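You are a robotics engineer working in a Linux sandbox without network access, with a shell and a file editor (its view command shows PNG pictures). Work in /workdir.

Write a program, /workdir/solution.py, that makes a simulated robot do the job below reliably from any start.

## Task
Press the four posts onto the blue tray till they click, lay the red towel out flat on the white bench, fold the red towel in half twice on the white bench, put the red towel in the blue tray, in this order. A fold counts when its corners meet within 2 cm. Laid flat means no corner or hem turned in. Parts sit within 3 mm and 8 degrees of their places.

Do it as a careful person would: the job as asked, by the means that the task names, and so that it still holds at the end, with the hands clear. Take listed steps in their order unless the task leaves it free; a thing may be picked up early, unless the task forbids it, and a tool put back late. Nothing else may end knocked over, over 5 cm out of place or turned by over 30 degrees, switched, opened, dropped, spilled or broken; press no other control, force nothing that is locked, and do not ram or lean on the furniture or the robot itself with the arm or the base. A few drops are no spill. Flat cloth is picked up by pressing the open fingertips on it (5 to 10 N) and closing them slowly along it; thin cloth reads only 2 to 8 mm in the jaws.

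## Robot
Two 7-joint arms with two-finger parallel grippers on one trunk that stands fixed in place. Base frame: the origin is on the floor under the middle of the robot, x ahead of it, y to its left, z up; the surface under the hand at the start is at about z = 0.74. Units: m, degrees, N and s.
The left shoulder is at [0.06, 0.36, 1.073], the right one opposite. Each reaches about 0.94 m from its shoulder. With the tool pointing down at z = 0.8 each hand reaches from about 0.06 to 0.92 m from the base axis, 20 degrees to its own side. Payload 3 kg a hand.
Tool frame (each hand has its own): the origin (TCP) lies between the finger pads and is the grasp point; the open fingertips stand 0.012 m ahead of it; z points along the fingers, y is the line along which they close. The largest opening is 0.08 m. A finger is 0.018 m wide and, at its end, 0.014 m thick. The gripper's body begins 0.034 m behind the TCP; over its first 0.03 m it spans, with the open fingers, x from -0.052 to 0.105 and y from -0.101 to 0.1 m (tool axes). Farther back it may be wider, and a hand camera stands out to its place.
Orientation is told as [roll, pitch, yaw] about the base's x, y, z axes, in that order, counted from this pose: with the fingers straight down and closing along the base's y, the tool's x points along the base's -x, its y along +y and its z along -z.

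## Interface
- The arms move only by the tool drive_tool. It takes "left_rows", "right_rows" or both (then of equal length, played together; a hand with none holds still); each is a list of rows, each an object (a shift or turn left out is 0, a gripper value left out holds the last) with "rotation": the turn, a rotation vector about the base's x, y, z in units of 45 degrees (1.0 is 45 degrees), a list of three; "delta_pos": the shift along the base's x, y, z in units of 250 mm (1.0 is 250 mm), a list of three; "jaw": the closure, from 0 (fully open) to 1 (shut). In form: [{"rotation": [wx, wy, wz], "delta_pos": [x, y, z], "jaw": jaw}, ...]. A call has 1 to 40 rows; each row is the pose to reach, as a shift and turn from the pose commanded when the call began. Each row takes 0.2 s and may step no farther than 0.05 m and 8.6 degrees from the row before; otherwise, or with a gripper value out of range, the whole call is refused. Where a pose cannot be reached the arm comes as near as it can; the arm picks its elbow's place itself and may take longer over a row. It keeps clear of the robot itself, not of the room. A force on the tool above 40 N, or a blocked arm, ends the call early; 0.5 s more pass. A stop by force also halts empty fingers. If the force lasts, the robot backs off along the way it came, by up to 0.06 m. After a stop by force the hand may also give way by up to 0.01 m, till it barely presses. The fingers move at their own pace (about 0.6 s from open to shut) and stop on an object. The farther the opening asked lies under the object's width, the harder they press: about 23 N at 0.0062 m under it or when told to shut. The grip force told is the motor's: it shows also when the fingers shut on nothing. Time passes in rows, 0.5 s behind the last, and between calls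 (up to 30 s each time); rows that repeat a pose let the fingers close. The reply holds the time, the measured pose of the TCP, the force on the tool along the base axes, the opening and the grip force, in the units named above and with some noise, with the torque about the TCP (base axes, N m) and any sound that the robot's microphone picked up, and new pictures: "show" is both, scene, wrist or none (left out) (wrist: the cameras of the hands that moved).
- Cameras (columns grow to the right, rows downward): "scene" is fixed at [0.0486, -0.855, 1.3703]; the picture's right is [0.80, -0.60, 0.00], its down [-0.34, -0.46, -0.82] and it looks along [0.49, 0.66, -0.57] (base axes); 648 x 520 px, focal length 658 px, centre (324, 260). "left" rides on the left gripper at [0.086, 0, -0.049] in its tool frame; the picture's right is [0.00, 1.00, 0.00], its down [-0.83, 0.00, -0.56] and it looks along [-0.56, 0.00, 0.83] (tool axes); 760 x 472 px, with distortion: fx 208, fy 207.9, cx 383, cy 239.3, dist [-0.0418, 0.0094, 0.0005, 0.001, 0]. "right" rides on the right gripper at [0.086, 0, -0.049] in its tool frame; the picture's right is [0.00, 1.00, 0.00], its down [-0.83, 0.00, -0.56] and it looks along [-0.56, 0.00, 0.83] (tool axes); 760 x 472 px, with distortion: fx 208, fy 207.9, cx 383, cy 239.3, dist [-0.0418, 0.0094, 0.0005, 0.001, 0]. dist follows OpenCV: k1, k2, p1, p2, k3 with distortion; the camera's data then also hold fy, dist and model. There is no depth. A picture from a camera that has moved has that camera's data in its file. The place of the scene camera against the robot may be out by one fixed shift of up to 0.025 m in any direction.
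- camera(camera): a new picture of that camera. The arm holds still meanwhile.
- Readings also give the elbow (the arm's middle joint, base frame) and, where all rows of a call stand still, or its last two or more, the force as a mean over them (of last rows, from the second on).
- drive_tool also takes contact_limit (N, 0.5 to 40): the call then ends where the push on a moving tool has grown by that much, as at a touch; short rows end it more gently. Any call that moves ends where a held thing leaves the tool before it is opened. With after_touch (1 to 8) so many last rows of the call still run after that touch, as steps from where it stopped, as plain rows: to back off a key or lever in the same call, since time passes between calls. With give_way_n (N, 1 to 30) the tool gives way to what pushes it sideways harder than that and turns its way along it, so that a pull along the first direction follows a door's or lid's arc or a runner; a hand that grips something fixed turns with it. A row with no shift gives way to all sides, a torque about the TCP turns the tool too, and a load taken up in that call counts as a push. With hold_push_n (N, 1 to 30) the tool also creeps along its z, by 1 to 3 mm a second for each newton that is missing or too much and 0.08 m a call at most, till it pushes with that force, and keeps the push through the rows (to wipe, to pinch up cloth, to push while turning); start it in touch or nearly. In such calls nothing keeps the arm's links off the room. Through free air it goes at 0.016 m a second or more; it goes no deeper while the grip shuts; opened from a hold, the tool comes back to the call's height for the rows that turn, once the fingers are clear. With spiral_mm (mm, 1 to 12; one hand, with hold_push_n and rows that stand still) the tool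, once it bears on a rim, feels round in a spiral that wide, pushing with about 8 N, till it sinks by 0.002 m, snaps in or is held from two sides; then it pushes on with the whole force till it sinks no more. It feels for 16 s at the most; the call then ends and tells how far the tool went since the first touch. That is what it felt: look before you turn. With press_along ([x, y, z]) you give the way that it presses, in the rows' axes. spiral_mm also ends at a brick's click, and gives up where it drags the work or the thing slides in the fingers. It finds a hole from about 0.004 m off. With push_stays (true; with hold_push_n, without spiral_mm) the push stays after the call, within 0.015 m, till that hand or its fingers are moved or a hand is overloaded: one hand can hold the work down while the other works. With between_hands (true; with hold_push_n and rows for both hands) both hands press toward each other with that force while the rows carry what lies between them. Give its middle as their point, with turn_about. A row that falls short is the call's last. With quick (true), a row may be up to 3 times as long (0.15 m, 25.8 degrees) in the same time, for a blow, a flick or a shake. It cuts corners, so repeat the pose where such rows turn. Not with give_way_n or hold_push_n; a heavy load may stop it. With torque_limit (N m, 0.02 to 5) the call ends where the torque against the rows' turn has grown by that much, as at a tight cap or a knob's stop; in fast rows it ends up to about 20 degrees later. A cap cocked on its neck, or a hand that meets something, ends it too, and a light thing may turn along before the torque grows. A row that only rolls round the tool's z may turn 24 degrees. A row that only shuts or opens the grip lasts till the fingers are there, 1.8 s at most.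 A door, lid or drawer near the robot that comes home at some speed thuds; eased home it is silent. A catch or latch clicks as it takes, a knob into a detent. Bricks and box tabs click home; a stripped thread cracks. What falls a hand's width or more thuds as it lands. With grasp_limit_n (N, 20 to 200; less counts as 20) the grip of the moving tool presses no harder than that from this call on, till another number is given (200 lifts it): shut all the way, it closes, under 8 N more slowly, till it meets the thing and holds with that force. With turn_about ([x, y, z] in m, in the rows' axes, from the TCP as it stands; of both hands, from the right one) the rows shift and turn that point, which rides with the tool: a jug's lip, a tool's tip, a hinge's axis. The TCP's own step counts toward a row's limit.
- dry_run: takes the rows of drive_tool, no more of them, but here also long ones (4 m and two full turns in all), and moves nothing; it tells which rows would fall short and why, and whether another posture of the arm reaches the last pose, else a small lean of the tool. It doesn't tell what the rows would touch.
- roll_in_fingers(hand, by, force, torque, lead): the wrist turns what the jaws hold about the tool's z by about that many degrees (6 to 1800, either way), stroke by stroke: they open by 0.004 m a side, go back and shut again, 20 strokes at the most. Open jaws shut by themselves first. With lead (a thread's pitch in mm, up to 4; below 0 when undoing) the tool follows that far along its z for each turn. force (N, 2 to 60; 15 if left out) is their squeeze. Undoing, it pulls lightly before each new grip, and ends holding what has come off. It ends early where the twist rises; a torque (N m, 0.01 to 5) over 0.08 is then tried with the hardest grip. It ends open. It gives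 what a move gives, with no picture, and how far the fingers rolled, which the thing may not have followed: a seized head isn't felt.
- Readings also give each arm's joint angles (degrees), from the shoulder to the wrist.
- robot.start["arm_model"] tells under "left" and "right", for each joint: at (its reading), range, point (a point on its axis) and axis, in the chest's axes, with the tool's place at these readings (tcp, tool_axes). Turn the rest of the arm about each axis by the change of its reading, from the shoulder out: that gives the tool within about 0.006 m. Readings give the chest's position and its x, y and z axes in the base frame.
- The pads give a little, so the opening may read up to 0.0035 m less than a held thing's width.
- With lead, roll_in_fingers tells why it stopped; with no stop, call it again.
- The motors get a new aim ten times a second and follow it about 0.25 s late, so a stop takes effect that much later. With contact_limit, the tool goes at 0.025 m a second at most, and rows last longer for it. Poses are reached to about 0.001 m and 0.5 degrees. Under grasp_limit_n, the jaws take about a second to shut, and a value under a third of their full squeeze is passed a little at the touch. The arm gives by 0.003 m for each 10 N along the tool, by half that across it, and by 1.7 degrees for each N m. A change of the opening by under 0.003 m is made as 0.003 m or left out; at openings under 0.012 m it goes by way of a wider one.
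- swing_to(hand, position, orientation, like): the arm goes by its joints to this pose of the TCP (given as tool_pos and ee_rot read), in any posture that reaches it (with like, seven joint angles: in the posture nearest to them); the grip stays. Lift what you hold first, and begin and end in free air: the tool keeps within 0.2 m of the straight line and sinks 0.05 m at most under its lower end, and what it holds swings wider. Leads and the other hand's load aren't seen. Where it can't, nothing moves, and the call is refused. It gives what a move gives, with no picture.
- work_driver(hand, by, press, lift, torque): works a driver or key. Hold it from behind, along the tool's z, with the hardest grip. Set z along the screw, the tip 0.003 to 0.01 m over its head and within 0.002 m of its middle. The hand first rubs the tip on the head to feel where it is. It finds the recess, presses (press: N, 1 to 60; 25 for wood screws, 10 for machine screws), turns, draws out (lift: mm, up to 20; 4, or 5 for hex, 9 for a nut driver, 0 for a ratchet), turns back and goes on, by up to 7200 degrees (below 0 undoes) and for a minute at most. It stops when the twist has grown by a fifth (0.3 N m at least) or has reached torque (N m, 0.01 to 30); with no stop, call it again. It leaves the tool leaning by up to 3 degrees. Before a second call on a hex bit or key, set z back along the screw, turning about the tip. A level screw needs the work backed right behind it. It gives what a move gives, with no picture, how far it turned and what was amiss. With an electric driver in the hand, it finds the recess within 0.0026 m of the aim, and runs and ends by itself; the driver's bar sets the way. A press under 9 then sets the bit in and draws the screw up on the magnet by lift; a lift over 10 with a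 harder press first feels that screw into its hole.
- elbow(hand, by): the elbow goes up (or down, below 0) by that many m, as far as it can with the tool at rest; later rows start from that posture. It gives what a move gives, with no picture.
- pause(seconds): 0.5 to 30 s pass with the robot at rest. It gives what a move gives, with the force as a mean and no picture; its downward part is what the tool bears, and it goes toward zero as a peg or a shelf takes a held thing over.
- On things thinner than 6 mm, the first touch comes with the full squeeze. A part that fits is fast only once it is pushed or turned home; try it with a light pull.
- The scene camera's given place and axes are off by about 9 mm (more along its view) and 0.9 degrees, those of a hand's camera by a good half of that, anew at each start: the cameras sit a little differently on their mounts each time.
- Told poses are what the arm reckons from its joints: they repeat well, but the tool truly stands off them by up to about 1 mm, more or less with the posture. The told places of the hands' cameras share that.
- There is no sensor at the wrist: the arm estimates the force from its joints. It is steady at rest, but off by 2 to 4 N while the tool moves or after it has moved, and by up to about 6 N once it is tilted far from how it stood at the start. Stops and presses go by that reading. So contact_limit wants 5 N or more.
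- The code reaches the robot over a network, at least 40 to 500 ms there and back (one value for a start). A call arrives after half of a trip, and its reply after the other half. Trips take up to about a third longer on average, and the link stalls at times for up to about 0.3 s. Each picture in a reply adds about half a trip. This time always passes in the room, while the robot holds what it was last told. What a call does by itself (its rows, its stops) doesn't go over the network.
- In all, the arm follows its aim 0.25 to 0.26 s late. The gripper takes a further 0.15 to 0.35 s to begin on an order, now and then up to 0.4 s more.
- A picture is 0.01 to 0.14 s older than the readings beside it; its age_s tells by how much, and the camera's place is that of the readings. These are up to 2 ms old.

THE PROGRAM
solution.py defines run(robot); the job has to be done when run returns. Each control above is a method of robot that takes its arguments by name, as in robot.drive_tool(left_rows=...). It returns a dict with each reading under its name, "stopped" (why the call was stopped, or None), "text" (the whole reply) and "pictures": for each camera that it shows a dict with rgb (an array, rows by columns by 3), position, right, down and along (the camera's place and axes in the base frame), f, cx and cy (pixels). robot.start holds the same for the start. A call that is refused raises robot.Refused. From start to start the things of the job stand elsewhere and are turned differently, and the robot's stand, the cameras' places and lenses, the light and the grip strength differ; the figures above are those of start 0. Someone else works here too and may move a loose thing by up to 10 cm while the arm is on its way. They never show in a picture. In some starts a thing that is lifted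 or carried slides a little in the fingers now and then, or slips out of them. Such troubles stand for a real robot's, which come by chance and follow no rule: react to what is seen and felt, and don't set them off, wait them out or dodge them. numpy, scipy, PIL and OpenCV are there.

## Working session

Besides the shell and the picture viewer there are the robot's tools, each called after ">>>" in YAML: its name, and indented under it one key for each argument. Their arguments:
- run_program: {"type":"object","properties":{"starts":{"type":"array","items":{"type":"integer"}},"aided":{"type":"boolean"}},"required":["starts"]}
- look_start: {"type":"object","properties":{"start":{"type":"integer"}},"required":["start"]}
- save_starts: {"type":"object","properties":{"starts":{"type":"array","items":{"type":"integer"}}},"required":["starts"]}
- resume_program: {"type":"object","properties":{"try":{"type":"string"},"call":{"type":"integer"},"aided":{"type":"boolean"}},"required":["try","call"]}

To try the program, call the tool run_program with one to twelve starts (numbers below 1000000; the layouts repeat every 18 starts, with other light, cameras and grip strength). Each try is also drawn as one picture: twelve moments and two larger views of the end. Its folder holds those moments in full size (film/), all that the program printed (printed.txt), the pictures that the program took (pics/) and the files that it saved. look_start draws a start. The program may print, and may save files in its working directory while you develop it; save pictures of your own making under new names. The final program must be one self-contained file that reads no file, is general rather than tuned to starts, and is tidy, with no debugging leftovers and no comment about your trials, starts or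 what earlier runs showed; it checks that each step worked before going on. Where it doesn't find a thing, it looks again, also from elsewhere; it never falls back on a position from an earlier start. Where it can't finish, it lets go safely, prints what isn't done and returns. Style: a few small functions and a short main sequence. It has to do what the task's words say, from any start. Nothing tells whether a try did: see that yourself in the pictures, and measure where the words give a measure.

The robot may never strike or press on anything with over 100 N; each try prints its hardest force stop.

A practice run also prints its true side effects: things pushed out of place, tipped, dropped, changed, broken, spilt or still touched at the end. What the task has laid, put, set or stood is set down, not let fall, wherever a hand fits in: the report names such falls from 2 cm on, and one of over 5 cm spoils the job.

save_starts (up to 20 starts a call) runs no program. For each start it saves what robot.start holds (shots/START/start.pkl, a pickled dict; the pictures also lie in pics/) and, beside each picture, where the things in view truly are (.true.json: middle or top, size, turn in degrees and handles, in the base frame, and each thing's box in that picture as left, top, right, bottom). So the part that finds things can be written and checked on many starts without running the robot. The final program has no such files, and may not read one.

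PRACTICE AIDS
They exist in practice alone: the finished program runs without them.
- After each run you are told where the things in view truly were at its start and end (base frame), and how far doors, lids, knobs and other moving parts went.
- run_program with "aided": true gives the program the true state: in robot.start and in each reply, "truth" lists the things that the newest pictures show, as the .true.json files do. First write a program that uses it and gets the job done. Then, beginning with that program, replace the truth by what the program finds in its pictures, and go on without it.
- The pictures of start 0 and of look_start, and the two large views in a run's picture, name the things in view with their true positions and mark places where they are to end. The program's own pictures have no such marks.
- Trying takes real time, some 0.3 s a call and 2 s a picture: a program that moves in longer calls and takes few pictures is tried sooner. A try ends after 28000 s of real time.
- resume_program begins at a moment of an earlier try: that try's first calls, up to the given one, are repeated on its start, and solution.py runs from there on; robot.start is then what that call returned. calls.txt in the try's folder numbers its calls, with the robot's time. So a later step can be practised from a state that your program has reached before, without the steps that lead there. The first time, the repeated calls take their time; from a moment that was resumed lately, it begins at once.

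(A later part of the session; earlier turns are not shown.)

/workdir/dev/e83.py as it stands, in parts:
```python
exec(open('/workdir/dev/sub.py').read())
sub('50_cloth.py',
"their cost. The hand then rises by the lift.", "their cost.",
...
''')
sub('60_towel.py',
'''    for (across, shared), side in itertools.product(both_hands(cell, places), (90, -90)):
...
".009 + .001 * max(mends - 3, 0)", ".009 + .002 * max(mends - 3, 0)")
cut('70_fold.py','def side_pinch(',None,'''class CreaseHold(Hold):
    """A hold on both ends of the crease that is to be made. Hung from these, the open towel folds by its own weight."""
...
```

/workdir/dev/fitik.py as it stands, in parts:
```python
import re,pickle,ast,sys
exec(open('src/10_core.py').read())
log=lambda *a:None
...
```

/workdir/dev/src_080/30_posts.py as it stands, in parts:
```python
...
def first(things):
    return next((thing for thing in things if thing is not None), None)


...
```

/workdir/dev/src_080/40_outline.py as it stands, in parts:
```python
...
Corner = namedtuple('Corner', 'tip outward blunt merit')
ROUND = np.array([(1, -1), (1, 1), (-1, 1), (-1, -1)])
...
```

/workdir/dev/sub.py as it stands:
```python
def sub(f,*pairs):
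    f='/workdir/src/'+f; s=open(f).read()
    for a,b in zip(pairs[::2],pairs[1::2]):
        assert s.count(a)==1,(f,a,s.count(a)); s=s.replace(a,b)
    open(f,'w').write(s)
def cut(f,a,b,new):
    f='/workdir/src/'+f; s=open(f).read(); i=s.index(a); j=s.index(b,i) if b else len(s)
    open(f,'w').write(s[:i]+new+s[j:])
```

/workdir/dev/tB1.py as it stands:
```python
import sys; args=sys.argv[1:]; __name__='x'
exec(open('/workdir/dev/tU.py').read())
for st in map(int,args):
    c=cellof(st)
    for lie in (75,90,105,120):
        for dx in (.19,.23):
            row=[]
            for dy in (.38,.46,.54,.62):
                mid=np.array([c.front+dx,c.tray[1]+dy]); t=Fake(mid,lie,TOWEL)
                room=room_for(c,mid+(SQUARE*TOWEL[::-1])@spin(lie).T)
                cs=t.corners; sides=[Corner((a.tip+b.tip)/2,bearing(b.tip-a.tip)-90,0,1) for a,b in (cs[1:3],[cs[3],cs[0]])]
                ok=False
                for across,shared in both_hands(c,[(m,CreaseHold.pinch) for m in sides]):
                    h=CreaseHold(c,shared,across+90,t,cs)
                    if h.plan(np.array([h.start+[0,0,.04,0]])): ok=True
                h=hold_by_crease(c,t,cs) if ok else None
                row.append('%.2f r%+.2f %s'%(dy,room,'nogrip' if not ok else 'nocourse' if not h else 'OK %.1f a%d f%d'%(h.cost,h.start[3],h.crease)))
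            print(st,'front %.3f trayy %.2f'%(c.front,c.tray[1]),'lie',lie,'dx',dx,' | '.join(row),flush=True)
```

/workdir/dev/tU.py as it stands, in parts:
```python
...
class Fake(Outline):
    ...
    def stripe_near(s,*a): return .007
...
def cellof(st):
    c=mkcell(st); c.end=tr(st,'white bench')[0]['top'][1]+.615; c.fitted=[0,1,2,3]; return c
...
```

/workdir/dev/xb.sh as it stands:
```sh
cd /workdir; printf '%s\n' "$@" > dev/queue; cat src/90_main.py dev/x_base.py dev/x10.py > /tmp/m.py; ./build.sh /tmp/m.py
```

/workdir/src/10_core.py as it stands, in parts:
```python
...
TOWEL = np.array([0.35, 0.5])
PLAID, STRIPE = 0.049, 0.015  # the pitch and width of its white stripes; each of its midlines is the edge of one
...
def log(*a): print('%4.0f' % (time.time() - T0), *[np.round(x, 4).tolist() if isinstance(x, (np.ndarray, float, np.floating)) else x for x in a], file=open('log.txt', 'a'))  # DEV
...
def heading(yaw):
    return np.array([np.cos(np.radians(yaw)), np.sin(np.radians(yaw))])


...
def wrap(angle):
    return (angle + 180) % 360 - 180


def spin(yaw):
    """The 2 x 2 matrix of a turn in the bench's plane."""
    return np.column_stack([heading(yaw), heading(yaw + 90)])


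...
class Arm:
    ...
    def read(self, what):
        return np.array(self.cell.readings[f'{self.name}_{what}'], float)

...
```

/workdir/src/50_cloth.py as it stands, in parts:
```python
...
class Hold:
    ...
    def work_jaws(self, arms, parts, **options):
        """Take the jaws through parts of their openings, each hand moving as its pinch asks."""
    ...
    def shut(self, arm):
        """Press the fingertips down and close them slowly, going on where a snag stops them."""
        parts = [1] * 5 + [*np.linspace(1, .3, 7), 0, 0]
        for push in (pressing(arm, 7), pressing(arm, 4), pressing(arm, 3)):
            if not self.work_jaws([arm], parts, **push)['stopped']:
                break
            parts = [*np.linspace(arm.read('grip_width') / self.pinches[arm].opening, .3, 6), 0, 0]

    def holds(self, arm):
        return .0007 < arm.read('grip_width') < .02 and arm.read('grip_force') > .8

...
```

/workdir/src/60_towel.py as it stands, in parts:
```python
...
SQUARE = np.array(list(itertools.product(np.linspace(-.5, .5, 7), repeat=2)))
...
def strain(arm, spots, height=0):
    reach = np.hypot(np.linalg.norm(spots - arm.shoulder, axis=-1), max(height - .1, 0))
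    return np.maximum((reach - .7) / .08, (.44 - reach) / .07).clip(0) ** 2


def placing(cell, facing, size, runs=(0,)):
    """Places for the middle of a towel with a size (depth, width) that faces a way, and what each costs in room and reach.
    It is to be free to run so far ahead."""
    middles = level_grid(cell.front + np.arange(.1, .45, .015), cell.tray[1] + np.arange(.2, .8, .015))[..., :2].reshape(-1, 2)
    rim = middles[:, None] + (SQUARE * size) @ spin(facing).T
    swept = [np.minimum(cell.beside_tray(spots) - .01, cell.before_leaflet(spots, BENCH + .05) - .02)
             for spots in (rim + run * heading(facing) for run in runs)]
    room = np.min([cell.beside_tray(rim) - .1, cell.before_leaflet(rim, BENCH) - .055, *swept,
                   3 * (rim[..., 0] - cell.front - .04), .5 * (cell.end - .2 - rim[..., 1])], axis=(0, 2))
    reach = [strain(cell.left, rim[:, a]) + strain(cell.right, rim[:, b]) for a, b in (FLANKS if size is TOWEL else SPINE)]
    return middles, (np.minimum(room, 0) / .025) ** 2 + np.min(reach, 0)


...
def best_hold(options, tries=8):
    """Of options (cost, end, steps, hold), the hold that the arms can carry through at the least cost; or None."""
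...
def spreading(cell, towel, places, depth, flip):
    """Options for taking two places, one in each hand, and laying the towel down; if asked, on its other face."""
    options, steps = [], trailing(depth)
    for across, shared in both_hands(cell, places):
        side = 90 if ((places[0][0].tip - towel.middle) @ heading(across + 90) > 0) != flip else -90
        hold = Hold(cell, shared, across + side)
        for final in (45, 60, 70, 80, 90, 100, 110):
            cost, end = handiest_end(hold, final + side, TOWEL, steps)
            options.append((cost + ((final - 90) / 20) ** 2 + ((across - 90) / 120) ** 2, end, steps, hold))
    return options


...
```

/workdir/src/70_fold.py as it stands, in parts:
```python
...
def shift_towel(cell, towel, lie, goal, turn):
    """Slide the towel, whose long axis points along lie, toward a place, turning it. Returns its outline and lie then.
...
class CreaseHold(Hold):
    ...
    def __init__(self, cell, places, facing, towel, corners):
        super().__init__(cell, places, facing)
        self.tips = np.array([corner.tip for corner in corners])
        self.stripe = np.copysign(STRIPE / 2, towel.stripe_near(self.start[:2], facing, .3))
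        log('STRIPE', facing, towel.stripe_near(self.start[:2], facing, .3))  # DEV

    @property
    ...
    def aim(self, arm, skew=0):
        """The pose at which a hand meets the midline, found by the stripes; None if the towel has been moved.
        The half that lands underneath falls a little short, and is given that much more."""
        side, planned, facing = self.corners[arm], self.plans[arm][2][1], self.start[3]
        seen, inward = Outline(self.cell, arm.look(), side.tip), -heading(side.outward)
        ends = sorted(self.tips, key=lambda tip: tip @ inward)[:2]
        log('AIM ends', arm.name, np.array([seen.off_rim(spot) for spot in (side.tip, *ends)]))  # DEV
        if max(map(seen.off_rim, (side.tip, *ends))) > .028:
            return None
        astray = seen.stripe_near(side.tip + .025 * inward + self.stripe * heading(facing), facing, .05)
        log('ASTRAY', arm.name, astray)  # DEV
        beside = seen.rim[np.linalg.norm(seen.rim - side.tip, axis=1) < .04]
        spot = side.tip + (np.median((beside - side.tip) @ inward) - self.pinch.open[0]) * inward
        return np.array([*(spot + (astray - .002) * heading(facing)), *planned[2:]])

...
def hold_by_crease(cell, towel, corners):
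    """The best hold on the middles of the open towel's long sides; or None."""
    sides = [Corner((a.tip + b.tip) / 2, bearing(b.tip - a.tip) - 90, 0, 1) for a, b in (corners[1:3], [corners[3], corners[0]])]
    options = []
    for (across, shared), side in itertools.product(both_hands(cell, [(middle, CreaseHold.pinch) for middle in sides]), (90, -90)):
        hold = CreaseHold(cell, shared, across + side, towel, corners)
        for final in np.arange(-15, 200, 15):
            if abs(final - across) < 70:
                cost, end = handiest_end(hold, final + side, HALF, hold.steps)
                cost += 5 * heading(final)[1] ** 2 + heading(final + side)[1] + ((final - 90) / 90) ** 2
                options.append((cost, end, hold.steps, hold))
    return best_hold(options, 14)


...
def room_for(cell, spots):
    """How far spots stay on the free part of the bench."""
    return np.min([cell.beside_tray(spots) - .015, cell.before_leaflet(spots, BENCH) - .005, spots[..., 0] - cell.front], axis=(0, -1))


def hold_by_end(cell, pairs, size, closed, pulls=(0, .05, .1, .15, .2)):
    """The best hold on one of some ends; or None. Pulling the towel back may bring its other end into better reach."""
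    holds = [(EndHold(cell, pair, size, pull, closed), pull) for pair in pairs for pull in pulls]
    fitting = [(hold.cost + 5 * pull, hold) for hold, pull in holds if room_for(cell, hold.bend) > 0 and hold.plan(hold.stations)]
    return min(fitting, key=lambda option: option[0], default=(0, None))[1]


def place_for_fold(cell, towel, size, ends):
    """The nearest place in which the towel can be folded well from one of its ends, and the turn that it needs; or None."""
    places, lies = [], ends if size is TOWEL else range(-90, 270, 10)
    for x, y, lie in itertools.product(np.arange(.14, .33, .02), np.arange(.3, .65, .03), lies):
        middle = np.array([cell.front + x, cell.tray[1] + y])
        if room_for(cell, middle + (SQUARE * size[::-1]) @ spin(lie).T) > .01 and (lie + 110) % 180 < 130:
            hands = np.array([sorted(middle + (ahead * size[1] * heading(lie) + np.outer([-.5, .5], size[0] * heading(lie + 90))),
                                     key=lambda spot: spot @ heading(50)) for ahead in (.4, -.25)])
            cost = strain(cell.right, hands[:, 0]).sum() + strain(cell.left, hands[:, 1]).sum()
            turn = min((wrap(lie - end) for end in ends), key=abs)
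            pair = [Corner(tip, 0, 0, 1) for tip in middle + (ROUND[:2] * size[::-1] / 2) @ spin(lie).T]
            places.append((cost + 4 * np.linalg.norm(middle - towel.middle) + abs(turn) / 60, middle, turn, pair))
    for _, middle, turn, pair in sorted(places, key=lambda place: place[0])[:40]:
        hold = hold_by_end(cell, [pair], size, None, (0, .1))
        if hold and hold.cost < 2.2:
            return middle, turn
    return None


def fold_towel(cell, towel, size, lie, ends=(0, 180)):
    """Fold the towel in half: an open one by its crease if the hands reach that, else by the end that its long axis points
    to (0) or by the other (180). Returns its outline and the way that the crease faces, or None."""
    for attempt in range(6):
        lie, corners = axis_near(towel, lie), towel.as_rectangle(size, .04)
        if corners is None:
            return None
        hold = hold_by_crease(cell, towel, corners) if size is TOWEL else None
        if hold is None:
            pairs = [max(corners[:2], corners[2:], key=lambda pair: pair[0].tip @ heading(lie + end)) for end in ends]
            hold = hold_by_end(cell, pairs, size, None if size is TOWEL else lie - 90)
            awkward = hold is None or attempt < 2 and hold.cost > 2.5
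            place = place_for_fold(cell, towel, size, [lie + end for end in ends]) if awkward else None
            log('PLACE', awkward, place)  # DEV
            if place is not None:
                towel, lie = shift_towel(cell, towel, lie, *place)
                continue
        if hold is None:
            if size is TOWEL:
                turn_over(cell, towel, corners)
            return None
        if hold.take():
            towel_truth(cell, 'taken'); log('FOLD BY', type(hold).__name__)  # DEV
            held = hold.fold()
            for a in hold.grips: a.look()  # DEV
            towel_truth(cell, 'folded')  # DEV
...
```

```bash
cd /workdir; bash dev/xb.sh "rest, dict()"; cat /tmp/b1a.txt /tmp/b1b.txt | cut -c1-170
```

```text
1967 solution.py
7 front 0.455 trayy -0.24 lie 75 dx 0.19 0.38 r-0.05 nocourse | 0.46 r-0.04 nocourse | 0.54 r-0.04 nogrip | 0.62 r-0.04 nogrip
7 front 0.455 trayy -0.24 lie 75 dx 0.23 0.38 r-0.05 nogrip | 0.46 r-0.00 nogrip | 0.54 r-0.00 nogrip | 0.62 r-0.00 nogrip
7 front 0.455 trayy -0.24 lie 90 dx 0.19 0.38 r-0.01 OK 2.9 a-90 f-30 | 0.46 r+0.01 OK 3.1 a-90 f-30 | 0.54 r+0.01 OK 5.4 a-90 f-30 | 0.62 r+0.01 nogrip
7 front 0.455 trayy -0.24 lie 90 dx 0.23 0.38 r-0.02 nocourse | 0.46 r+0.04 nocourse | 0.54 r+0.04 nocourse | 0.62 r+0.05 nogrip
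7 front 0.455 trayy -0.24 lie 105 dx 0.19 0.38 r-0.04 OK 0.3 a-75 f-15 | 0.46 r-0.04 OK 0.3 a-75 f-15 | 0.54 r-0.04 OK 0.4 a-75 f-15 | 0.62 r-0.04 OK 0.9 a-75 f-15
7 front 0.455 trayy -0.24 lie 105 dx 0.23 0.38 r-0.04 OK 0.5 a-75 f-15 | 0.46 r-0.01 OK 0.3 a-75 f-15 | 0.54 r-0.00 OK 0.5 a-75 f-15 | 0.62 r-0.00 OK 1.0 a-75 f-15
7 front 0.455 trayy -0.24 lie 120 dx 0.19 0.38 r-0.09 OK 0.2 a-60 f-15 | 0.46 r-0.09 OK 0.2 a-60 f-15 | 0.54 r-0.09 OK 0.3 a-60 f-15 | 0.62 r-0.09 OK 0.2 a-60 f-15
7 front 0.455 trayy -0.24 lie 120 dx 0.23 0.38 r-0.06 OK 0.3 a-60 f-15 | 0.46 r-0.05 OK 0.2 a-60 f-15 | 0.54 r-0.05 OK 0.2 a-60 f-15 | 0.62 r-0.05 OK 0.3 a-60 f-15
10 front 0.405 trayy -0.33 lie 75 dx 0.19 0.38 r-0.06 nocourse | 0.46 r-0.04 nocourse | 0.54 r-0.04 nocourse | 0.62 r-0.04 nogrip
10 front 0.405 trayy -0.33 lie 75 dx 0.23 0.38 r-0.05 nocourse | 0.46 r-0.00 nocourse | 0.54 r-0.00 nocourse | 0.62 r-0.00 nogrip
10 front 0.405 trayy -0.33 lie 90 dx 0.19 0.38 r-0.05 OK 1.6 a-90 f-75 | 0.46 r+0.01 OK 1.1 a-90 f-30 | 0.54 r+0.01 OK 1.2 a-90 f-30 | 0.62 r+0.01 OK 2.9 a-90 f-30
10 front 0.405 trayy -0.33 lie 90 dx 0.23 0.38 r-0.06 OK 1.8 a-90 f-75 | 0.46 r+0.01 OK 1.4 a-90 f-60 | 0.54 r+0.04 OK 1.3 a-90 f-30 | 0.62 r+0.04 OK 1.5 a-90 f-30
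10 front 0.405 trayy -0.33 lie 105 dx 0.19 0.38 r-0.05 OK 0.7 a-75 f-75 | 0.46 r-0.04 OK 0.6 a-75 f-75 | 0.54 r-0.04 OK 0.6 a-75 f-75 | 0.62 r-0.04 OK 0.6 a-75 f-75
10 front 0.405 trayy -0.33 lie 105 dx 0.23 0.38 r-0.07 OK 0.7 a-75 f-75 | 0.46 r-0.01 OK 0.6 a-75 f-75 | 0.54 r-0.00 OK 0.6 a-75 f-75 | 0.62 r-0.00 OK 0.6 a-75 f-75
10 front 0.405 trayy -0.33 lie 120 dx 0.19 0.38 r-0.09 OK 0.9 a-60 f-75 | 0.46 r-0.09 OK 0.7 a-60 f-75 | 0.54 r-0.09 OK 0.6 a-60 f-75 | 0.62 r-0.09 OK 0.6 a-60 f-75
10 front 0.405 trayy -0.33 lie 120 dx 0.23 0.38 r-0.09 OK 0.9 a-60 f-75 | 0.46 r-0.05 OK 0.7 a-60 f-75 | 0.54 r-0.05 OK 0.6 a-60 f-75 | 0.62 r-0.05 OK 0.6 a-60 f-75
11 front 0.405 trayy -0.30 lie 75 dx 0.19 0.38 r-0.09 nocourse | 0.46 r-0.04 nocourse | 0.54 r-0.04 nocourse | 0.62 r-0.04 nogrip
11 front 0.405 trayy -0.30 lie 75 dx 0.23 0.38 r-0.08 nocourse | 0.46 r-0.01 nocourse | 0.54 r-0.00 nocourse | 0.62 r-0.00 nogrip
11 front 0.405 trayy -0.30 lie 90 dx 0.19 0.38 r-0.05 OK 1.3 a-90 f-30 | 0.46 r+0.01 OK 1.6 a-90 f-30 | 0.54 r+0.01 OK 1.5 a-90 f-30 | 0.62 r+0.01 OK 1.6 a89 f90
11 front 0.405 trayy -0.30 lie 90 dx 0.23 0.38 r-0.05 OK 1.3 a-90 f-30 | 0.46 r+0.03 OK 1.8 a-90 f-30 | 0.54 r+0.04 OK 1.5 a-90 f-30 | 0.62 r+0.04 OK 1.0 a89 f90
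11 front 0.405 trayy -0.30 lie 105 dx 0.19 0.38 r-0.05 OK 0.0 a-75 f-30 | 0.46 r-0.04 OK 0.4 a-75 f-30 | 0.54 r-0.04 OK 0.5 a-75 f-30 | 0.62 r-0.04 OK 0.8 a-75 f-30
11 front 0.405 trayy -0.30 lie 105 dx 0.23 0.38 r-0.06 OK 0.4 a-75 f-30 | 0.46 r-0.01 OK 0.4 a-75 f-30 | 0.54 r-0.01 OK 0.5 a-75 f-30 | 0.62 r-0.00 OK 0.7 a-75 f-30
11 front 0.405 trayy -0.30 lie 120 dx 0.19 0.38 r-0.09 OK 0.0 a-60 f-30 | 0.46 r-0.09 OK 0.0 a-60 f-30 | 0.54 r-0.09 OK 0.0 a-60 f-30 | 0.62 r-0.09 OK 0.0 a-60 f-30
11 front 0.405 trayy -0.30 lie 120 dx 0.23 0.38 r-0.07 OK 0.0 a-60 f-30 | 0.46 r-0.05 OK 0.0 a-60 f-30 | 0.54 r-0.05 OK 0.0 a-60 f-30 | 0.62 r-0.05 OK 0.0 a-60 f-30
14 front 0.405 trayy -0.31 lie 75 dx 0.19 0.38 r-0.08 nocourse | 0.46 r-0.04 nocourse | 0.54 r-0.04 nocourse | 0.62 r-0.04 nogrip
14 front 0.405 trayy -0.31 lie 75 dx 0.23 0.38 r-0.07 nocourse | 0.46 r-0.00 nocourse | 0.54 r-0.00 nocourse | 0.62 r-0.00 nogrip
14 front 0.405 trayy -0.31 lie 90 dx 0.19 0.38 r-0.05 OK 1.4 a-90 f-30 | 0.46 r+0.01 OK 1.6 a-90 f-30 | 0.54 r+0.01 OK 1.4 a-90 f-30 | 0.62 r+0.01 OK 1.4 a89 f90
14 front 0.405 trayy -0.31 lie 90 dx 0.23 0.38 r-0.05 nogrip | 0.46 r-0.02 OK 1.7 a-90 f-30 | 0.54 r-0.02 OK 1.5 a-90 f-30 | 0.62 r+0.02 OK 1.6 a89 f90
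14 front 0.405 trayy -0.31 lie 105 dx 0.19 0.38 r-0.06 OK 0.0 a-75 f-30 | 0.46 r-0.04 OK 0.2 a-75 f-30 | 0.54 r-0.04 OK 0.4 a-75 f-30 | 0.62 r-0.04 OK 0.7 a-75 f-30
14 front 0.405 trayy -0.31 lie 105 dx 0.23 0.38 r-0.07 OK 0.9 a-75 f-30 | 0.46 r-0.07 OK 0.3 a-75 f-30 | 0.54 r-0.02 OK 0.3 a-75 f-30 | 0.62 r-0.00 OK 0.5 a-75 f-30
2 front 0.255 trayy 0.02 lie 75 dx 0.19 0.38 r-0.05 nogrip | 0.46 r-0.04 nogrip | 0.54 r-0.04 nogrip | 0.62 r-0.04 nogrip
2 front 0.255 trayy 0.02 lie 75 dx 0.23 0.38 r-0.05 nogrip | 0.46 r-0.00 nogrip | 0.54 r-0.00 nogrip | 0.62 r-0.00 nogrip
2 front 0.255 trayy 0.02 lie 90 dx 0.19 0.38 r-0.01 nogrip | 0.46 r+0.01 nogrip | 0.54 r+0.01 nogrip | 0.62 r+0.01 nogrip
2 front 0.255 trayy 0.02 lie 90 dx 0.23 0.38 r-0.01 nogrip | 0.46 r+0.04 nogrip | 0.54 r+0.05 nogrip | 0.62 r+0.05 nogrip
2 front 0.255 trayy 0.02 lie 105 dx 0.19 0.38 r-0.04 OK 4.3 a105 f150 | 0.46 r-0.04 nogrip | 0.54 r-0.04 nogrip | 0.62 r-0.04 nogrip
2 front 0.255 trayy 0.02 lie 105 dx 0.23 0.38 r-0.04 OK 3.6 a105 f165 | 0.46 r-0.01 nogrip | 0.54 r-0.00 nogrip | 0.62 r-0.00 nogrip
2 front 0.255 trayy 0.02 lie 120 dx 0.19 0.38 r-0.09 OK 1.7 a120 f165 | 0.46 r-0.09 nogrip | 0.54 r-0.09 nogrip | 0.62 r-0.09 nogrip
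2 front 0.255 trayy 0.02 lie 120 dx 0.23 0.38 r-0.06 OK 1.0 a120 f165 | 0.46 r-0.05 nogrip | 0.54 r-0.05 nogrip | 0.62 r-0.05 nogrip
4 front 0.305 trayy -0.19 lie 75 dx 0.19 0.38 r-0.09 OK 2.4 a74 f90 | 0.46 r-0.04 OK 2.7 a74 f90 | 0.54 r-0.04 nogrip | 0.62 r-0.04 nogrip
4 front 0.305 trayy -0.19 lie 75 dx 0.23 0.38 r-0.08 OK 3.0 a74 f105 | 0.46 r-0.01 nocourse | 0.54 r-0.00 nogrip | 0.62 r-0.00 nogrip
4 front 0.305 trayy -0.19 lie 90 dx 0.19 0.38 r-0.05 OK 1.8 a90 f90 | 0.46 r+0.01 OK 1.6 a90 f90 | 0.54 r+0.01 OK 2.4 a89 f90 | 0.62 r+0.01 nogrip
4 front 0.305 trayy -0.19 lie 90 dx 0.23 0.38 r-0.05 OK 1.9 a90 f90 | 0.46 r+0.02 OK 1.9 a90 f90 | 0.54 r+0.05 OK 2.0 a89 f90 | 0.62 r+0.05 nogrip
4 front 0.305 trayy -0.19 lie 105 dx 0.19 0.38 r-0.04 OK 1.6 a105 f90 | 0.46 r-0.04 OK 1.6 a105 f90 | 0.54 r-0.04 OK 1.7 a105 f90 | 0.62 r-0.04 OK 4.4 a105 f105
4 front 0.305 trayy -0.19 lie 105 dx 0.23 0.38 r-0.06 OK 1.6 a105 f90 | 0.46 r-0.00 OK 1.6 a105 f90 | 0.54 r-0.00 OK 1.7 a105 f90 | 0.62 r-0.00 OK 2.7 a105 f90
4 front 0.305 trayy -0.19 lie 120 dx 0.19 0.38 r-0.09 OK 1.7 a120 f90 | 0.46 r-0.09 OK 1.7 a120 f90 | 0.54 r-0.09 OK 1.7 a120 f90 | 0.62 r-0.09 OK 1.8 a120 f90
4 front 0.305 trayy -0.19 lie 120 dx 0.23 0.38 r-0.08 OK 1.6 a120 f90 | 0.46 r-0.05 OK 1.7 a120 f90 | 0.54 r-0.05 OK 1.7 a120 f90 | 0.62 r-0.05 OK 1.8 a120 f90
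15 front 0.405 trayy -0.36 lie 75 dx 0.19 0.38 r-0.07 OK 3.4 a75 f15 | 0.46 r-0.04 OK 4.0 a75 f15 | 0.54 r-0.04 nocourse | 0.62 r-0.04 nocourse
15 front 0.405 trayy -0.36 lie 75 dx 0.23 0.38 r-0.06 OK 3.5 a75 f15 | 0.46 r-0.01 nocourse | 0.54 r-0.00 nocourse | 0.62 r-0.00 nocourse
15 front 0.405 trayy -0.36 lie 90 dx 0.19 0.38 r-0.06 OK 1.0 a-90 f-30 | 0.46 r+0.00 OK 1.5 a-90 f-75 | 0.54 r+0.01 OK 1.4 a-90 f-30 | 0.62 r+0.01 OK 2.1 a-90 f-30
15 front 0.405 trayy -0.36 lie 90 dx 0.23 0.38 r-0.05 OK 1.2 a-90 f-30 | 0.46 r+0.01 OK 1.2 a-90 f-30 | 0.54 r+0.02 OK 1.4 a-90 f-30 | 0.62 r+0.02 OK 1.9 a-90 f-30
15 front 0.405 trayy -0.36 lie 105 dx 0.19 0.38 r-0.06 OK 0.7 a-75 f-75 | 0.46 r-0.04 OK 0.6 a-75 f-75 | 0.54 r-0.04 OK 0.5 a-75 f-75 | 0.62 r-0.04 OK 0.5 a-75 f-75
15 front 0.405 trayy -0.36 lie 105 dx 0.23 0.38 r-0.06 OK 0.9 a-75 f-75 | 0.46 r-0.02 OK 0.6 a-75 f-75 | 0.54 r-0.02 OK 0.5 a-75 f-75 | 0.62 r-0.00 OK 0.5 a-75 f-75
15 front 0.405 trayy -0.36 lie 120 dx 0.19 0.38 r-0.09 OK 1.1 a-60 f-75 | 0.46 r-0.09 OK 0.6 a-60 f-75 | 0.54 r-0.09 OK 0.5 a-60 f-75 | 0.62 r-0.09 OK 0.0 a-60 f-30
15 front 0.405 trayy -0.36 lie 120 dx 0.23 0.38 r-0.08 OK 0.8 a-60 f-75 | 0.46 r-0.06 OK 0.8 a-60 f-75 | 0.54 r-0.05 OK 0.0 a-60 f-30 | 0.62 r-0.05 OK 0.0 a-60 f-30
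12 front 0.355 trayy -0.22 lie 75 dx 0.19 0.38 r-0.06 OK 3.1 a74 f90 | 0.46 r-0.04 OK 3.1 a74 f90 | 0.54 r-0.04 nogrip | 0.62 r-0.04 nogrip
12 front 0.355 trayy -0.22 lie 75 dx 0.23 0.38 r-0.06 OK 3.1 a74 f90 | 0.46 r-0.00 nocourse | 0.54 r-0.00 nogrip | 0.62 r-0.00 nogrip
12 front 0.355 trayy -0.22 lie 90 dx 0.19 0.38 r-0.03 OK 1.0 a89 f90 | 0.46 r+0.01 OK 1.4 a90 f90 | 0.54 r+0.01 OK 1.4 a90 f90 | 0.62 r+0.01 nogrip
12 front 0.355 trayy -0.22 lie 90 dx 0.23 0.38 r-0.03 OK 1.0 a89 f90 | 0.46 r+0.02 OK 1.1 a90 f90 | 0.54 r+0.02 OK 1.2 a90 f90 | 0.62 r+0.05 nogrip
12 front 0.355 trayy -0.22 lie 105 dx 0.19 0.38 r-0.04 OK 1.7 a-75 f-60 | 0.46 r-0.04 OK 1.7 a-75 f-60 | 0.54 r-0.04 OK 2.3 a-75 f-60 | 0.62 r-0.04 OK 2.2 a-75 f-75
12 front 0.355 trayy -0.22 lie 105 dx 0.23 0.38 r-0.03 OK 1.7 a-75 f-60 | 0.46 r-0.01 OK 1.7 a-75 f-60 | 0.54 r-0.00 OK 2.0 a-75 f-60 | 0.62 r-0.00 OK 2.1 a-75 f-75
12 front 0.355 trayy -0.22 lie 120 dx 0.19 0.38 r-0.09 OK 1.4 a-60 f-60 | 0.46 r-0.09 OK 1.4 a-60 f-60 | 0.54 r-0.09 OK 1.4 a-60 f-60 | 0.62 r-0.09 OK 1.4 a-60 f-60
12 front 0.355 trayy -0.22 lie 120 dx 0.23 0.38 r-0.06 OK 1.4 a-60 f-60 | 0.46 r-0.05 OK 1.4 a-60 f-60 | 0.54 r-0.05 OK 1.5 a-60 f-60 | 0.62 r-0.05 OK 1.5 a-60 f-60
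8 front 0.355 trayy -0.27 lie 75 dx 0.19 0.38 r-0.05 OK 1.9 a74 f90 | 0.46 r-0.04 OK 2.0 a74 f90 | 0.54 r-0.04 OK 3.1 a75 f90 | 0.62 r-0.04 nogrip
8 front 0.355 trayy -0.27 lie 75 dx 0.23 0.38 r-0.05 OK 1.9 a74 f90 | 0.46 r-0.00 OK 2.0 a74 f90 | 0.54 r-0.00 nogrip | 0.62 r-0.00 nogrip
```

>>> resume_program:
  try: "011_start1"
  call: 161
  aided: true

```text
start 1: the program ran to its end; ended at 496 s after 70 calls; force stops 3, the hardest at 40 N; side effects: drying towel is still touched; picture: runs/084_start1/film.png
truly, at the start (base frame, m): blue tray middle [0.63, -0.227, 0.755], turned 88.0 degrees; yellow post middle [0.491, 0.0, 0.75], turned -133.0 degrees; yellow post middle [0.749, 0.073, 0.75], turned 139.0 degrees; yellow post middle [0.622, 0.064, 0.75], turned -41.0 degrees; yellow post middle [0.4, -0.058, 0.75], turned 81.0 degrees; red towel middle [0.621, 0.287, 0.761], its own corners [[0.538, 0.173, 0.741], [0.605, 0.211, 0.742], [0.756, 0.262, 0.741], [0.588, 0.446, 0.741]], 24% lying open; white bench top [0.693, 0.17, 0.74], turned 90.0 degrees; towel tray top [0.63, -0.227, 0.745], turned 88.0 degrees; leaflet middle [0.914, -0.182, 0.873], turned -89.0 degrees
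truly, at the end (base frame, m): blue tray middle [0.631, -0.226, 0.755], turned 88.0 degrees; yellow post middle [0.782, -0.344, 0.784], turned -139.0 degrees; yellow post middle [0.474, -0.336, 0.784], turned 48.0 degrees; yellow post middle [0.48, -0.108, 0.784], turned 119.0 degrees; yellow post middle [0.788, -0.116, 0.784], turned 138.0 degrees; red towel middle [0.637, 0.084, 0.745], its own corners [[0.647, 0.227, 0.759], [0.652, 0.23, 0.744], [0.654, 0.234, 0.746], [0.655, 0.228, 0.759]], 24% lying open; white bench top [0.693, 0.17, 0.74], turned 90.0 degrees; towel tray top [0.631, -0.226, 0.745], turned 88.0 degrees; leaflet middle [0.914, -0.182, 0.873], turned -89.0 degrees
FAILED
```

```bash
cd /workdir; pkill -f tB1.py; grep -n "STAGE\|TOWEL\|PINCH\|BELOW\|PLACE\|FOLD\|stopped\|HOLD" runs/084_start1/log.txt | grep -v HOLD | cut -c1-260; cat > dev/e84.py <<'EOF'
exec(open('/workdir/dev/sub.py').read())
sub('70_fold.py',
'''        self.tips = np.array([corner.tip for corner in corners])
        self.stripe = np.copysign(STRIPE / 2, towel.stripe_near(self.start[:2], facing, .3))
        log('STRIPE', facing, towel.stripe_near(self.start[:2], facing, .3))  # DEV
''','''        self.towel, self.tips = towel, np.array([corner.tip for corner in corners])
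''',
'''        astray = seen.stripe_near(side.tip + .025 * inward + self.stripe * heading(facing), facing, .05)
''','''        stripe = np.copysign(STRIPE / 2, self.towel.stripe_near(self.start[:2], facing, .3))
        astray = seen.stripe_near(side.tip + .025 * inward + stripe * heading(facing), facing, .05)
''',
"if abs(final - across) < 70:","if abs(final - across) < 100:",
"return best_hold(options, 14)\n","return best_hold(options, 30)\n")
cut('70_fold.py','def place_for_fold(','def fold_towel(','''def places_for_fold(cell, towel, size, ends, lies, grips):
    """Free places (middle, turn, corners) for the towel, the nearest and handiest first.
    The hands are to hold its long sides at the grips, which are parts of its length ahead of its middle."""
    places = []
    for x, y, lie in itertools.product(np.arange(.14, .33, .02), np.arange(.3, .65, .03), lies):
        middle = np.array([cell.front + x, cell.tray[1] + y])
        if room_for(cell, middle + (SQUARE * size[::-1]) @ spin(lie).T) > .012:
            hands = np.array([sorted(middle + (ahead * size[1] * heading(lie) + np.outer([-.5, .5], size[0] * heading(lie + 90))),
                                     key=lambda spot: spot @ heading(50)) for ahead in grips])
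            turn = min((wrap(lie - end) for end in ends), key=abs)
            cost = strain(cell.right, hands[:, 0]).sum() + strain(cell.left, hands[:, 1]).sum() + abs(turn) / 60
            corners = [Corner(tip, 0, 0, 1) for tip in middle + (ROUND * size[::-1] / 2) @ spin(lie).T]
            places.append((cost + 4 * np.linalg.norm(middle - towel.middle), middle, turn, corners))
    return [place[1:] for place in sorted(places, key=lambda place: place[0])]


def place_for_crease(cell, towel, lie):
    """A place (middle, turn) from which the open towel can be taken by its crease; or None."""
    places = places_for_fold(cell, towel, TOWEL, [lie], [lie], [0])
    nearest = sorted(places, key=lambda place: place[0] @ [1, 1])[:1]
    return next(((middle, turn) for middle, turn, corners in places[:1] + nearest if hold_by_crease(cell, towel, corners)), None)


def place_for_end(cell, towel, size, ends):
    """A place (middle, turn) in which the towel can be folded well from one of its ends; or None."""
    lies = ends if size is TOWEL else [*range(-100, 20, 10), *range(80, 200, 10)]
    for middle, turn, corners in places_for_fold(cell, towel, size, ends, lies, [.4, -.25])[:40]:
        hold = hold_by_end(cell, [corners[:2]], size, None, (0, .1))
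        if hold and hold.cost < 2.2:
            return middle, turn
    return None


''')
sub('70_fold.py',
'''        hold = hold_by_crease(cell, towel, corners) if size is TOWEL else None
        if hold is None:
''','''        hold = hold_by_crease(cell, towel, corners) if size is TOWEL else None
        place = place_for_crease(cell, towel, lie) if size is TOWEL and not hold and not attempt else None
        if not hold and not place:
''',
'''            awkward = hold is None or attempt < 2 and hold.cost > 2.5
            place = place_for_fold(cell, towel, size, [lie + end for end in ends]) if awkward else None
            log('PLACE', awkward, place)  # DEV
            if place is not None:
                towel, lie = shift_towel(cell, towel, lie, *place)
                continue
''','''            if not hold or attempt < 2 and hold.cost > 2.5:
                place = place_for_end(cell, towel, size, [lie + end for end in ends])
        if place:
            log('PLACE', place)  # DEV
            towel, lie = shift_towel(cell, towel, lie, *place)
            continue
''')
sub('60_towel.py','cell.front - .04), .5','cell.front - .035), .5',"((final - 90) / 20) ** 2 + ((across","((final - 95) / 20) ** 2 + ((across")
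EOF
python3 dev/e84.py; cat > dev/tB2.py <<'EOF'
import sys; args=sys.argv[1:]; __name__='x'
exec(open('/workdir/dev/tU.py').read())
C=[(7,.635,.233,90),(10,.654,.204,80),(4,.557,.337,79),(7,.667,.202,86),(11,.647,.216,76),(2,.5,.55,100)]
for st,x,y,lie in C[int(args[0])::2]:
    c=cellof(st); t=Fake(np.array([x,y]),lie,TOWEL); t0=time.time(); h=hold_by_crease(c,t,t.corners); t1=time.time()
    p=None if h else place_for_crease(c,t,lie)
    print(st,x,y,lie,h and (round(h.cost,1),h.start[3],h.crease,h.middle.round(2)),p,'%.0f %.0f'%(t1-t0,time.time()-t1),flush=True)
EOF
(python3 dev/tB2.py 0 & python3 dev/tB2.py 1; wait)
```

```text
2:   2 TOWEL  [[0.762, 0.512, 0.747], [0.416, 0.498, 0.745], [0.423, -0.009, 0.749], [0.772, 0.007, 0.741]] 0.97 0.752 {}
6:   5 TOWEL seen [[0.762, 0.512, 0.747], [0.416, 0.498, 0.745], [0.423, -0.009, 0.749], [0.772, 0.007, 0.741]] 0.97 0.752 {}
9:   5 STAGE flat 327.0
51: 114 PINCH ['right', 'left'] [0.0029, 0.0029]
52: 114 TOWEL taken [[0.769, 0.492, 0.747], [0.417, 0.484, 0.745], [0.421, 0.008, 0.746], [0.775, 0.021, 0.741]] 0.92 0.764 {}
53: 114 FOLD BY CreaseHold
56: 144 TOWEL hung [[0.756, -0.017, 0.784], [0.41, -0.03, 0.777], [0.404, -0.039, 0.776], [0.753, -0.035, 0.788]] 0.07 1.039 {'03': 18, '12': 11}
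65: 168 TOWEL folded [[0.756, 0.086, 0.741], [0.4, 0.087, 0.744], [0.397, 0.084, 0.749], [0.75, 0.085, 0.743]] 0.49 0.753 {'03': 6, '12': 4}
71: 178 TOWEL seen [[0.756, 0.086, 0.741], [0.4, 0.087, 0.744], [0.397, 0.084, 0.749], [0.75, 0.085, 0.743]] 0.49 0.753 {'03': 6, '12': 4}
73: 178 STAGE fold1 True 392.6
96: 179 PLACE False None
111: 238 PINCH ['right', 'left'] [0.0036, 0.0043]
112: 238 TOWEL taken [[0.706, 0.089, 0.747], [0.407, 0.09, 0.744], [0.403, 0.087, 0.749], [0.706, 0.093, 0.754]] 0.45 0.774 {'03': 4, '12': 5}
113: 238 FOLD BY EndHold
119: 270 BELOW right [0.4753, 0.0858] [0.0061, -0.0005] 0.0045
121: 273 BELOW left [0.4734, 0.3284] [0.0078, 0.0057] 0.0057
122: 273 TOWEL near [[0.578, 0.086, 0.813], [0.48, 0.081, 0.744], [0.476, 0.078, 0.749], [0.578, 0.091, 0.818]] 0.26 0.839 {'01': 98, '03': 5, '12': 5, '13': 99}
126: 293 TOWEL landed [[0.518, 0.087, 0.754], [0.47, 0.082, 0.744], [0.467, 0.08, 0.751], [0.518, 0.093, 0.759]] 0.25 0.778 {'01': 48, '02': 51, '03': 6, '12': 4, '13': 49, '23': 53}
130: 315 TOWEL released [[0.523, 0.086, 0.756], [0.466, 0.083, 0.743], [0.462, 0.08, 0.749], [0.505, 0.085, 0.753]] 0.26 0.768 {'01': 57, '02': 61, '03': 18, '12': 5, '13': 39, '23': 43}
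141: 359 TOWEL folded [[0.472, 0.083, 0.759], [0.467, 0.081, 0.744], [0.464, 0.078, 0.746], [0.465, 0.084, 0.759]] 0.26 0.759 {'01': 5, '02': 9, '03': 7, '12': 4, '13': 4, '23': 6}
147: 365 TOWEL seen [[0.472, 0.083, 0.759], [0.467, 0.081, 0.744], [0.464, 0.078, 0.746], [0.465, 0.084, 0.759]] 0.26 0.759 {'01': 5, '02': 9, '03': 7, '12': 4, '13': 4, '23': 6}
149: 365 STAGE fold2 True 442.0
171: 423 TOWEL seen [[0.649, 0.23, 0.759], [0.652, 0.234, 0.744], [0.654, 0.238, 0.746], [0.656, 0.232, 0.759]] 0.26 0.759 {'01': 5, '02': 9, '03': 7, '12': 4, '13': 4, '23': 6}
189: 443       ['stopped in row 7 (right hand): the force on the tool passed its limit at 40 N (the readings are from after the stop); the commanded pose is now the measured one']
191: 486       ['stopped in row 7 (right hand): the force on the tool passed its limit at 40 N (the readings are from after the stop); the commanded pose is now the measured one']
193: 524       ['stopped in row 7 (right hand): the force on the tool passed its limit at 40 N (the readings are from after the stop); the commanded pose is now the measured one']
7 0.635 0.233 90 (np.float64(1.7), np.float64(-90.0), np.float64(-15.0), array([0.66, 0.18])) None 2 0
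10 0.654 0.204 80 (np.float64(2.8), np.float64(-99.99999999999999), np.float64(-15.0), array([0.62, 0.16])) None 20 0
7 0.667 0.202 86 (np.float64(2.2), np.float64(-94.0), np.float64(-15.0), array([0.66, 0.18])) None 2 0
2 0.5 0.55 100 None None 1 3
4 0.557 0.337 79 None None 2 50
11 0.647 0.216 76 None None 16 44
```

```bash
cd /workdir; sed -n 165,200p runs/084_start1/log.txt | cut -c1-260; sed -n 92,112p runs/084_start1/log.txt | cut -c1-220
```

```text
 416 SLID right 1 [0.5523, 0.2039] [0.6395, 0.0818] -152.5131
 416 plan right 15 14 14 13 0.3699 q [21.0, -21.0, -9.0, 142.0, 0.0, 74.0, 13.0]
 419   t 462.7 right [0.4207, -0.2762, 1.0499, -0.3, 14.9] F [-0.9, 0.2, 1.1] w 0.0799 0.2 q [21.0, -21.0, -8.0, 142.0, 0.0, 74.0, 13.0]
 419 plan left 60 39 39 38 0.98 q [17.0, 37.0, 7.0, 77.0, 2.0, 80.0, 23.0]
 422   t 466.0 left [0.6774, 0.0816, 0.9744, -0.3, 14.8] F [0.6, 1.5, -0.7] w 0.0799 0.1 q [17.0, 37.0, 7.0, 77.0, 2.0, 80.0, 23.0]
 423 kept 17 left
 423 TOWEL seen [[0.649, 0.23, 0.759], [0.652, 0.234, 0.744], [0.654, 0.238, 0.746], [0.656, 0.232, 0.759]] 0.26 0.759 {'01': 5, '02': 9, '03': 7, '12': 4, '13': 4, '23': 6}
 423 plan right 15 13 13 13 0.0264 q [24.0, -20.0, -6.0, 136.0, 3.0, 78.0, 18.0]
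 424   t 467.3 right [0.42, -0.2255, 1.0798, 0.1, 14.9] F [-1.3, 0.1, -0.4] w 0.0799 0.2 q [23.0, -20.0, -4.0, 136.0, 3.0, 78.0, 18.0]
 425 kept 18 right
 425 tray [0.6316, -0.2259, 88.4371] leaflet [0.8254, -0.1848, 1.7208]
 425 STAGING [-0.0031, 0.001] 5.6706
 425 RECT [0.1815, 0.2545, 0.181, 0.2528] 1.0697 [0.002, 0.0007, 0.0003, 0.0026]
 425 plan right 60 43 38 38 0.0 q [29.0, 31.0, -0.0, 107.0, 0.0, 42.0, -44.0]
 425 plan left 15 14 14 14 0.0 q [-11.0, -19.0, -7.0, 139.0, -7.0, 74.0, -14.0]
 425 HOLD ['right'] [0.6221, -0.0526, 0.0, 262.7665] [0.6334, -0.3597, 0.02, 268.4371] [0.0]
 425 plan left 15 14 14 14 0.3096 q [-11.0, -19.0, -7.0, 139.0, -7.0, 74.0, -14.0]
 428   t 471.0 left [0.4208, 0.4944, 1.05, 0.0, 15.2] F [1.4, -1.6, 0.2] w 0.0799 0.1 q [-10.0, -18.0, -8.0, 139.0, -7.0, 74.0, -14.0]
 430   t 473.5 right [0.6224, -0.0528, 0.8661, 72.7, 0.2] F [-0.8, 0.3, 0.8] w 0.0799 0.1 q [42.0, 32.0, -14.0, 106.0, 11.0, 43.0, -51.0]
 432 kept 19 right
 432 AIM right 0 [0.0028, -0.0015] 0.0054
 433   t 475.0 right [0.6224, -0.0528, 0.8659, 432.6, 0.1] F [-0.8, 0.4, 0.8] w 0.0652 0.1 q [42.0, 32.0, -14.0, 106.0, 11.0, 43.0, -51.0]
 435   t 476.8 right [0.6253, -0.0545, 0.7622, 432.6, 0.1] F [-1.8, -1.0, 0.4] w 0.0652 0.1 q [38.0, 44.0, -10.0, 104.0, 13.0, 34.0, -52.0]
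 443   t 479.1 right [0.6258, -0.0543, 0.7524, 432.6, 0.0] F [-0.3, -0.2, 0.9] w 0.058 0.1 q [38.0, 45.0, -10.0, 103.0, 13.0, 33.0, -52.0]
 443       ['stopped in row 7 (right hand): the force on the tool passed its limit at 40 N (the readings are from after the stop); the commanded pose is now the measured one']
 486   t 488.2 right [0.626, -0.0539, 0.7524, 432.6, 0.0] F [0.2, -0.3, 0.9] w 0.0032 14.2 q [38.0, 45.0, -10.0, 103.0, 13.0, 33.0, -52.0]
 486       ['stopped in row 7 (right hand): the force on the tool passed its limit at 40 N (the readings are from after the stop); the commanded pose is now the measured one']
 524   t 496.1 right [0.6267, -0.0532, 0.7526, 432.5, 0.0] F [-1.0, -0.5, 1.2] w 0.0032 13.9 q [38.0, 45.0, -10.0, 103.0, 12.0, 33.0, -52.0]
 524       ['stopped in row 7 (right hand): the force on the tool passed its limit at 40 N (the readings are from after the stop); the commanded pose is now the measured one']
 524 Traceback (most recent call last):
  File "solution.py", line 1778, in run
    try: experiment(robot)
         ~~~~~~~~~~^^^^^^^
  File "solution.py", line 1785, in experiment
    cell = setup(robot); f, k = pop(); f(cell, **k)
                                       ~^^^^^^^^^^^
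 179 HOLD ['right', 'left'] [0.4512, 0.2107, 0.0, -1.2319] [0.5799, 0.2079, 0.008, -1.2319] [0.0, 3.1748]
 179 plan right 120 80 65 65 0.0 q [67.0, 27.0, -18.0, 115.0, 12.0, 39.0, -47.0]
 179 plan left 120 75 0 0 inf q [13.0, -1.0, -7.0, 157.0, -0.0, 24.0, -85.0]
 179 HOLD ['right', 'left'] [0.4512, 0.2107, 0.0, -1.2319] [0.53, 0.209, 0.008, -1.2319] None
 179 PLACE False None
 184   t 397.4 left [0.7014, 0.3223, 0.8659, -89.9, -0.1] F [1.7, -0.3, -2.4] w 0.0194 0.0 q [12.0, 32.0, -9.0, 106.0, 7.0, 42.0, -91.0]
 187   t 400.2 right [0.7011, 0.0651, 0.8661, 90.2, -16.6] F [-1.5, -0.1, 0.7] w 0.0198 0.0 q [23.0, 50.0, 11.0, 77.0, 8.0, 46.0, -66.0]
 188 kept 7 right
 188 AIM right 0 [0.0032, -0.0011] 0.0007
 190 kept 8 left
 190 AIM left 0 [0.003, -0.0001] 0.0041
 192   t 402.7 left [0.7014, 0.3221, 0.8658, -89.8, -0.1] F [1.2, -1.8, 0.2] w 0.0626 0.0 q [12.0, 32.0, -9.0, 106.0, 7.0, 42.0, -91.0]
 192   t 402.7 right [0.7013, 0.0647, 0.8653, 90.1, -16.6] F [-1.0, -0.6, 1.1] w 0.063 0.1 q [23.0, 50.0, 11.0, 77.0, 8.0, 45.0, -66.0]
 197   t 405.0 left [0.736, 0.322, 0.762, -89.8, -0.1] F [1.2, 0.0, 0.8] w 0.0626 0.1 q [9.0, 48.0, -7.0, 95.0, 8.0, 38.0, -92.0]
 197   t 405.0 right [0.7362, 0.0962, 0.7617, 90.0, -16.6] F [-0.4, -0.7, 0.2] w 0.063 0.0 q [27.0, 75.0, 10.0, 47.0, 6.0, 50.0, -65.0]
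 214   t 408.4 right [0.7067, 0.0993, 0.757, 89.9, -16.7] F [1.5, 0.0, 6.6] w 0.004 26.1 q [27.0, 67.0, 11.0, 63.0, 7.0, 42.0, -64.0]
 231   t 411.8 left [0.7064, 0.3217, 0.7539, -89.8, -0.1] F [2.8, 1.1, 8.2] w 0.0054 23.3 q [9.0, 45.0, -6.0, 102.0, 8.0, 33.0, -92.0]
 238   t 413.3 left [0.7041, 0.322, 0.761, -89.8, -0.1] F [0.8, -0.3, -0.8] w 0.0043 37.3 q [9.0, 44.0, -6.0, 103.0, 8.0, 33.0, -92.0]
 238   t 413.3 right [0.7044, 0.0992, 0.7637, 90.2, -16.4] F [-0.3, -0.4, 0.1] w 0.0036 26.4 q [26.0, 66.0, 11.0, 63.0, 6.0, 43.0, -64.0]
 238 PINCH ['right', 'left'] [0.0036, 0.0043]
 238 TOWEL taken [[0.706, 0.089, 0.747], [0.407, 0.09, 0.744], [0.403, 0.087, 0.749], [0.706, 0.093, 0.754]] 0.45 0.774 {'03': 4, '12': 5}
```

```bash
cd /workdir; cat > dev/e85.py <<'EOF'
exec(open('/workdir/dev/sub.py').read())
sub('50_cloth.py',"if not self.work_jaws([arm], parts, **push)['stopped']:","if not self.work_jaws([arm], parts, **push)['stopped'] or self.holds(arm):")
sub('10_core.py','[520]','[3200]')
EOF
python3 dev/e85.py; ./build.sh; rm -rf dev/src_085; cp -r src dev/src_085; python3 -m pyflakes solution.py 2>/dev/null | head
```

```text
1777 solution.py
```

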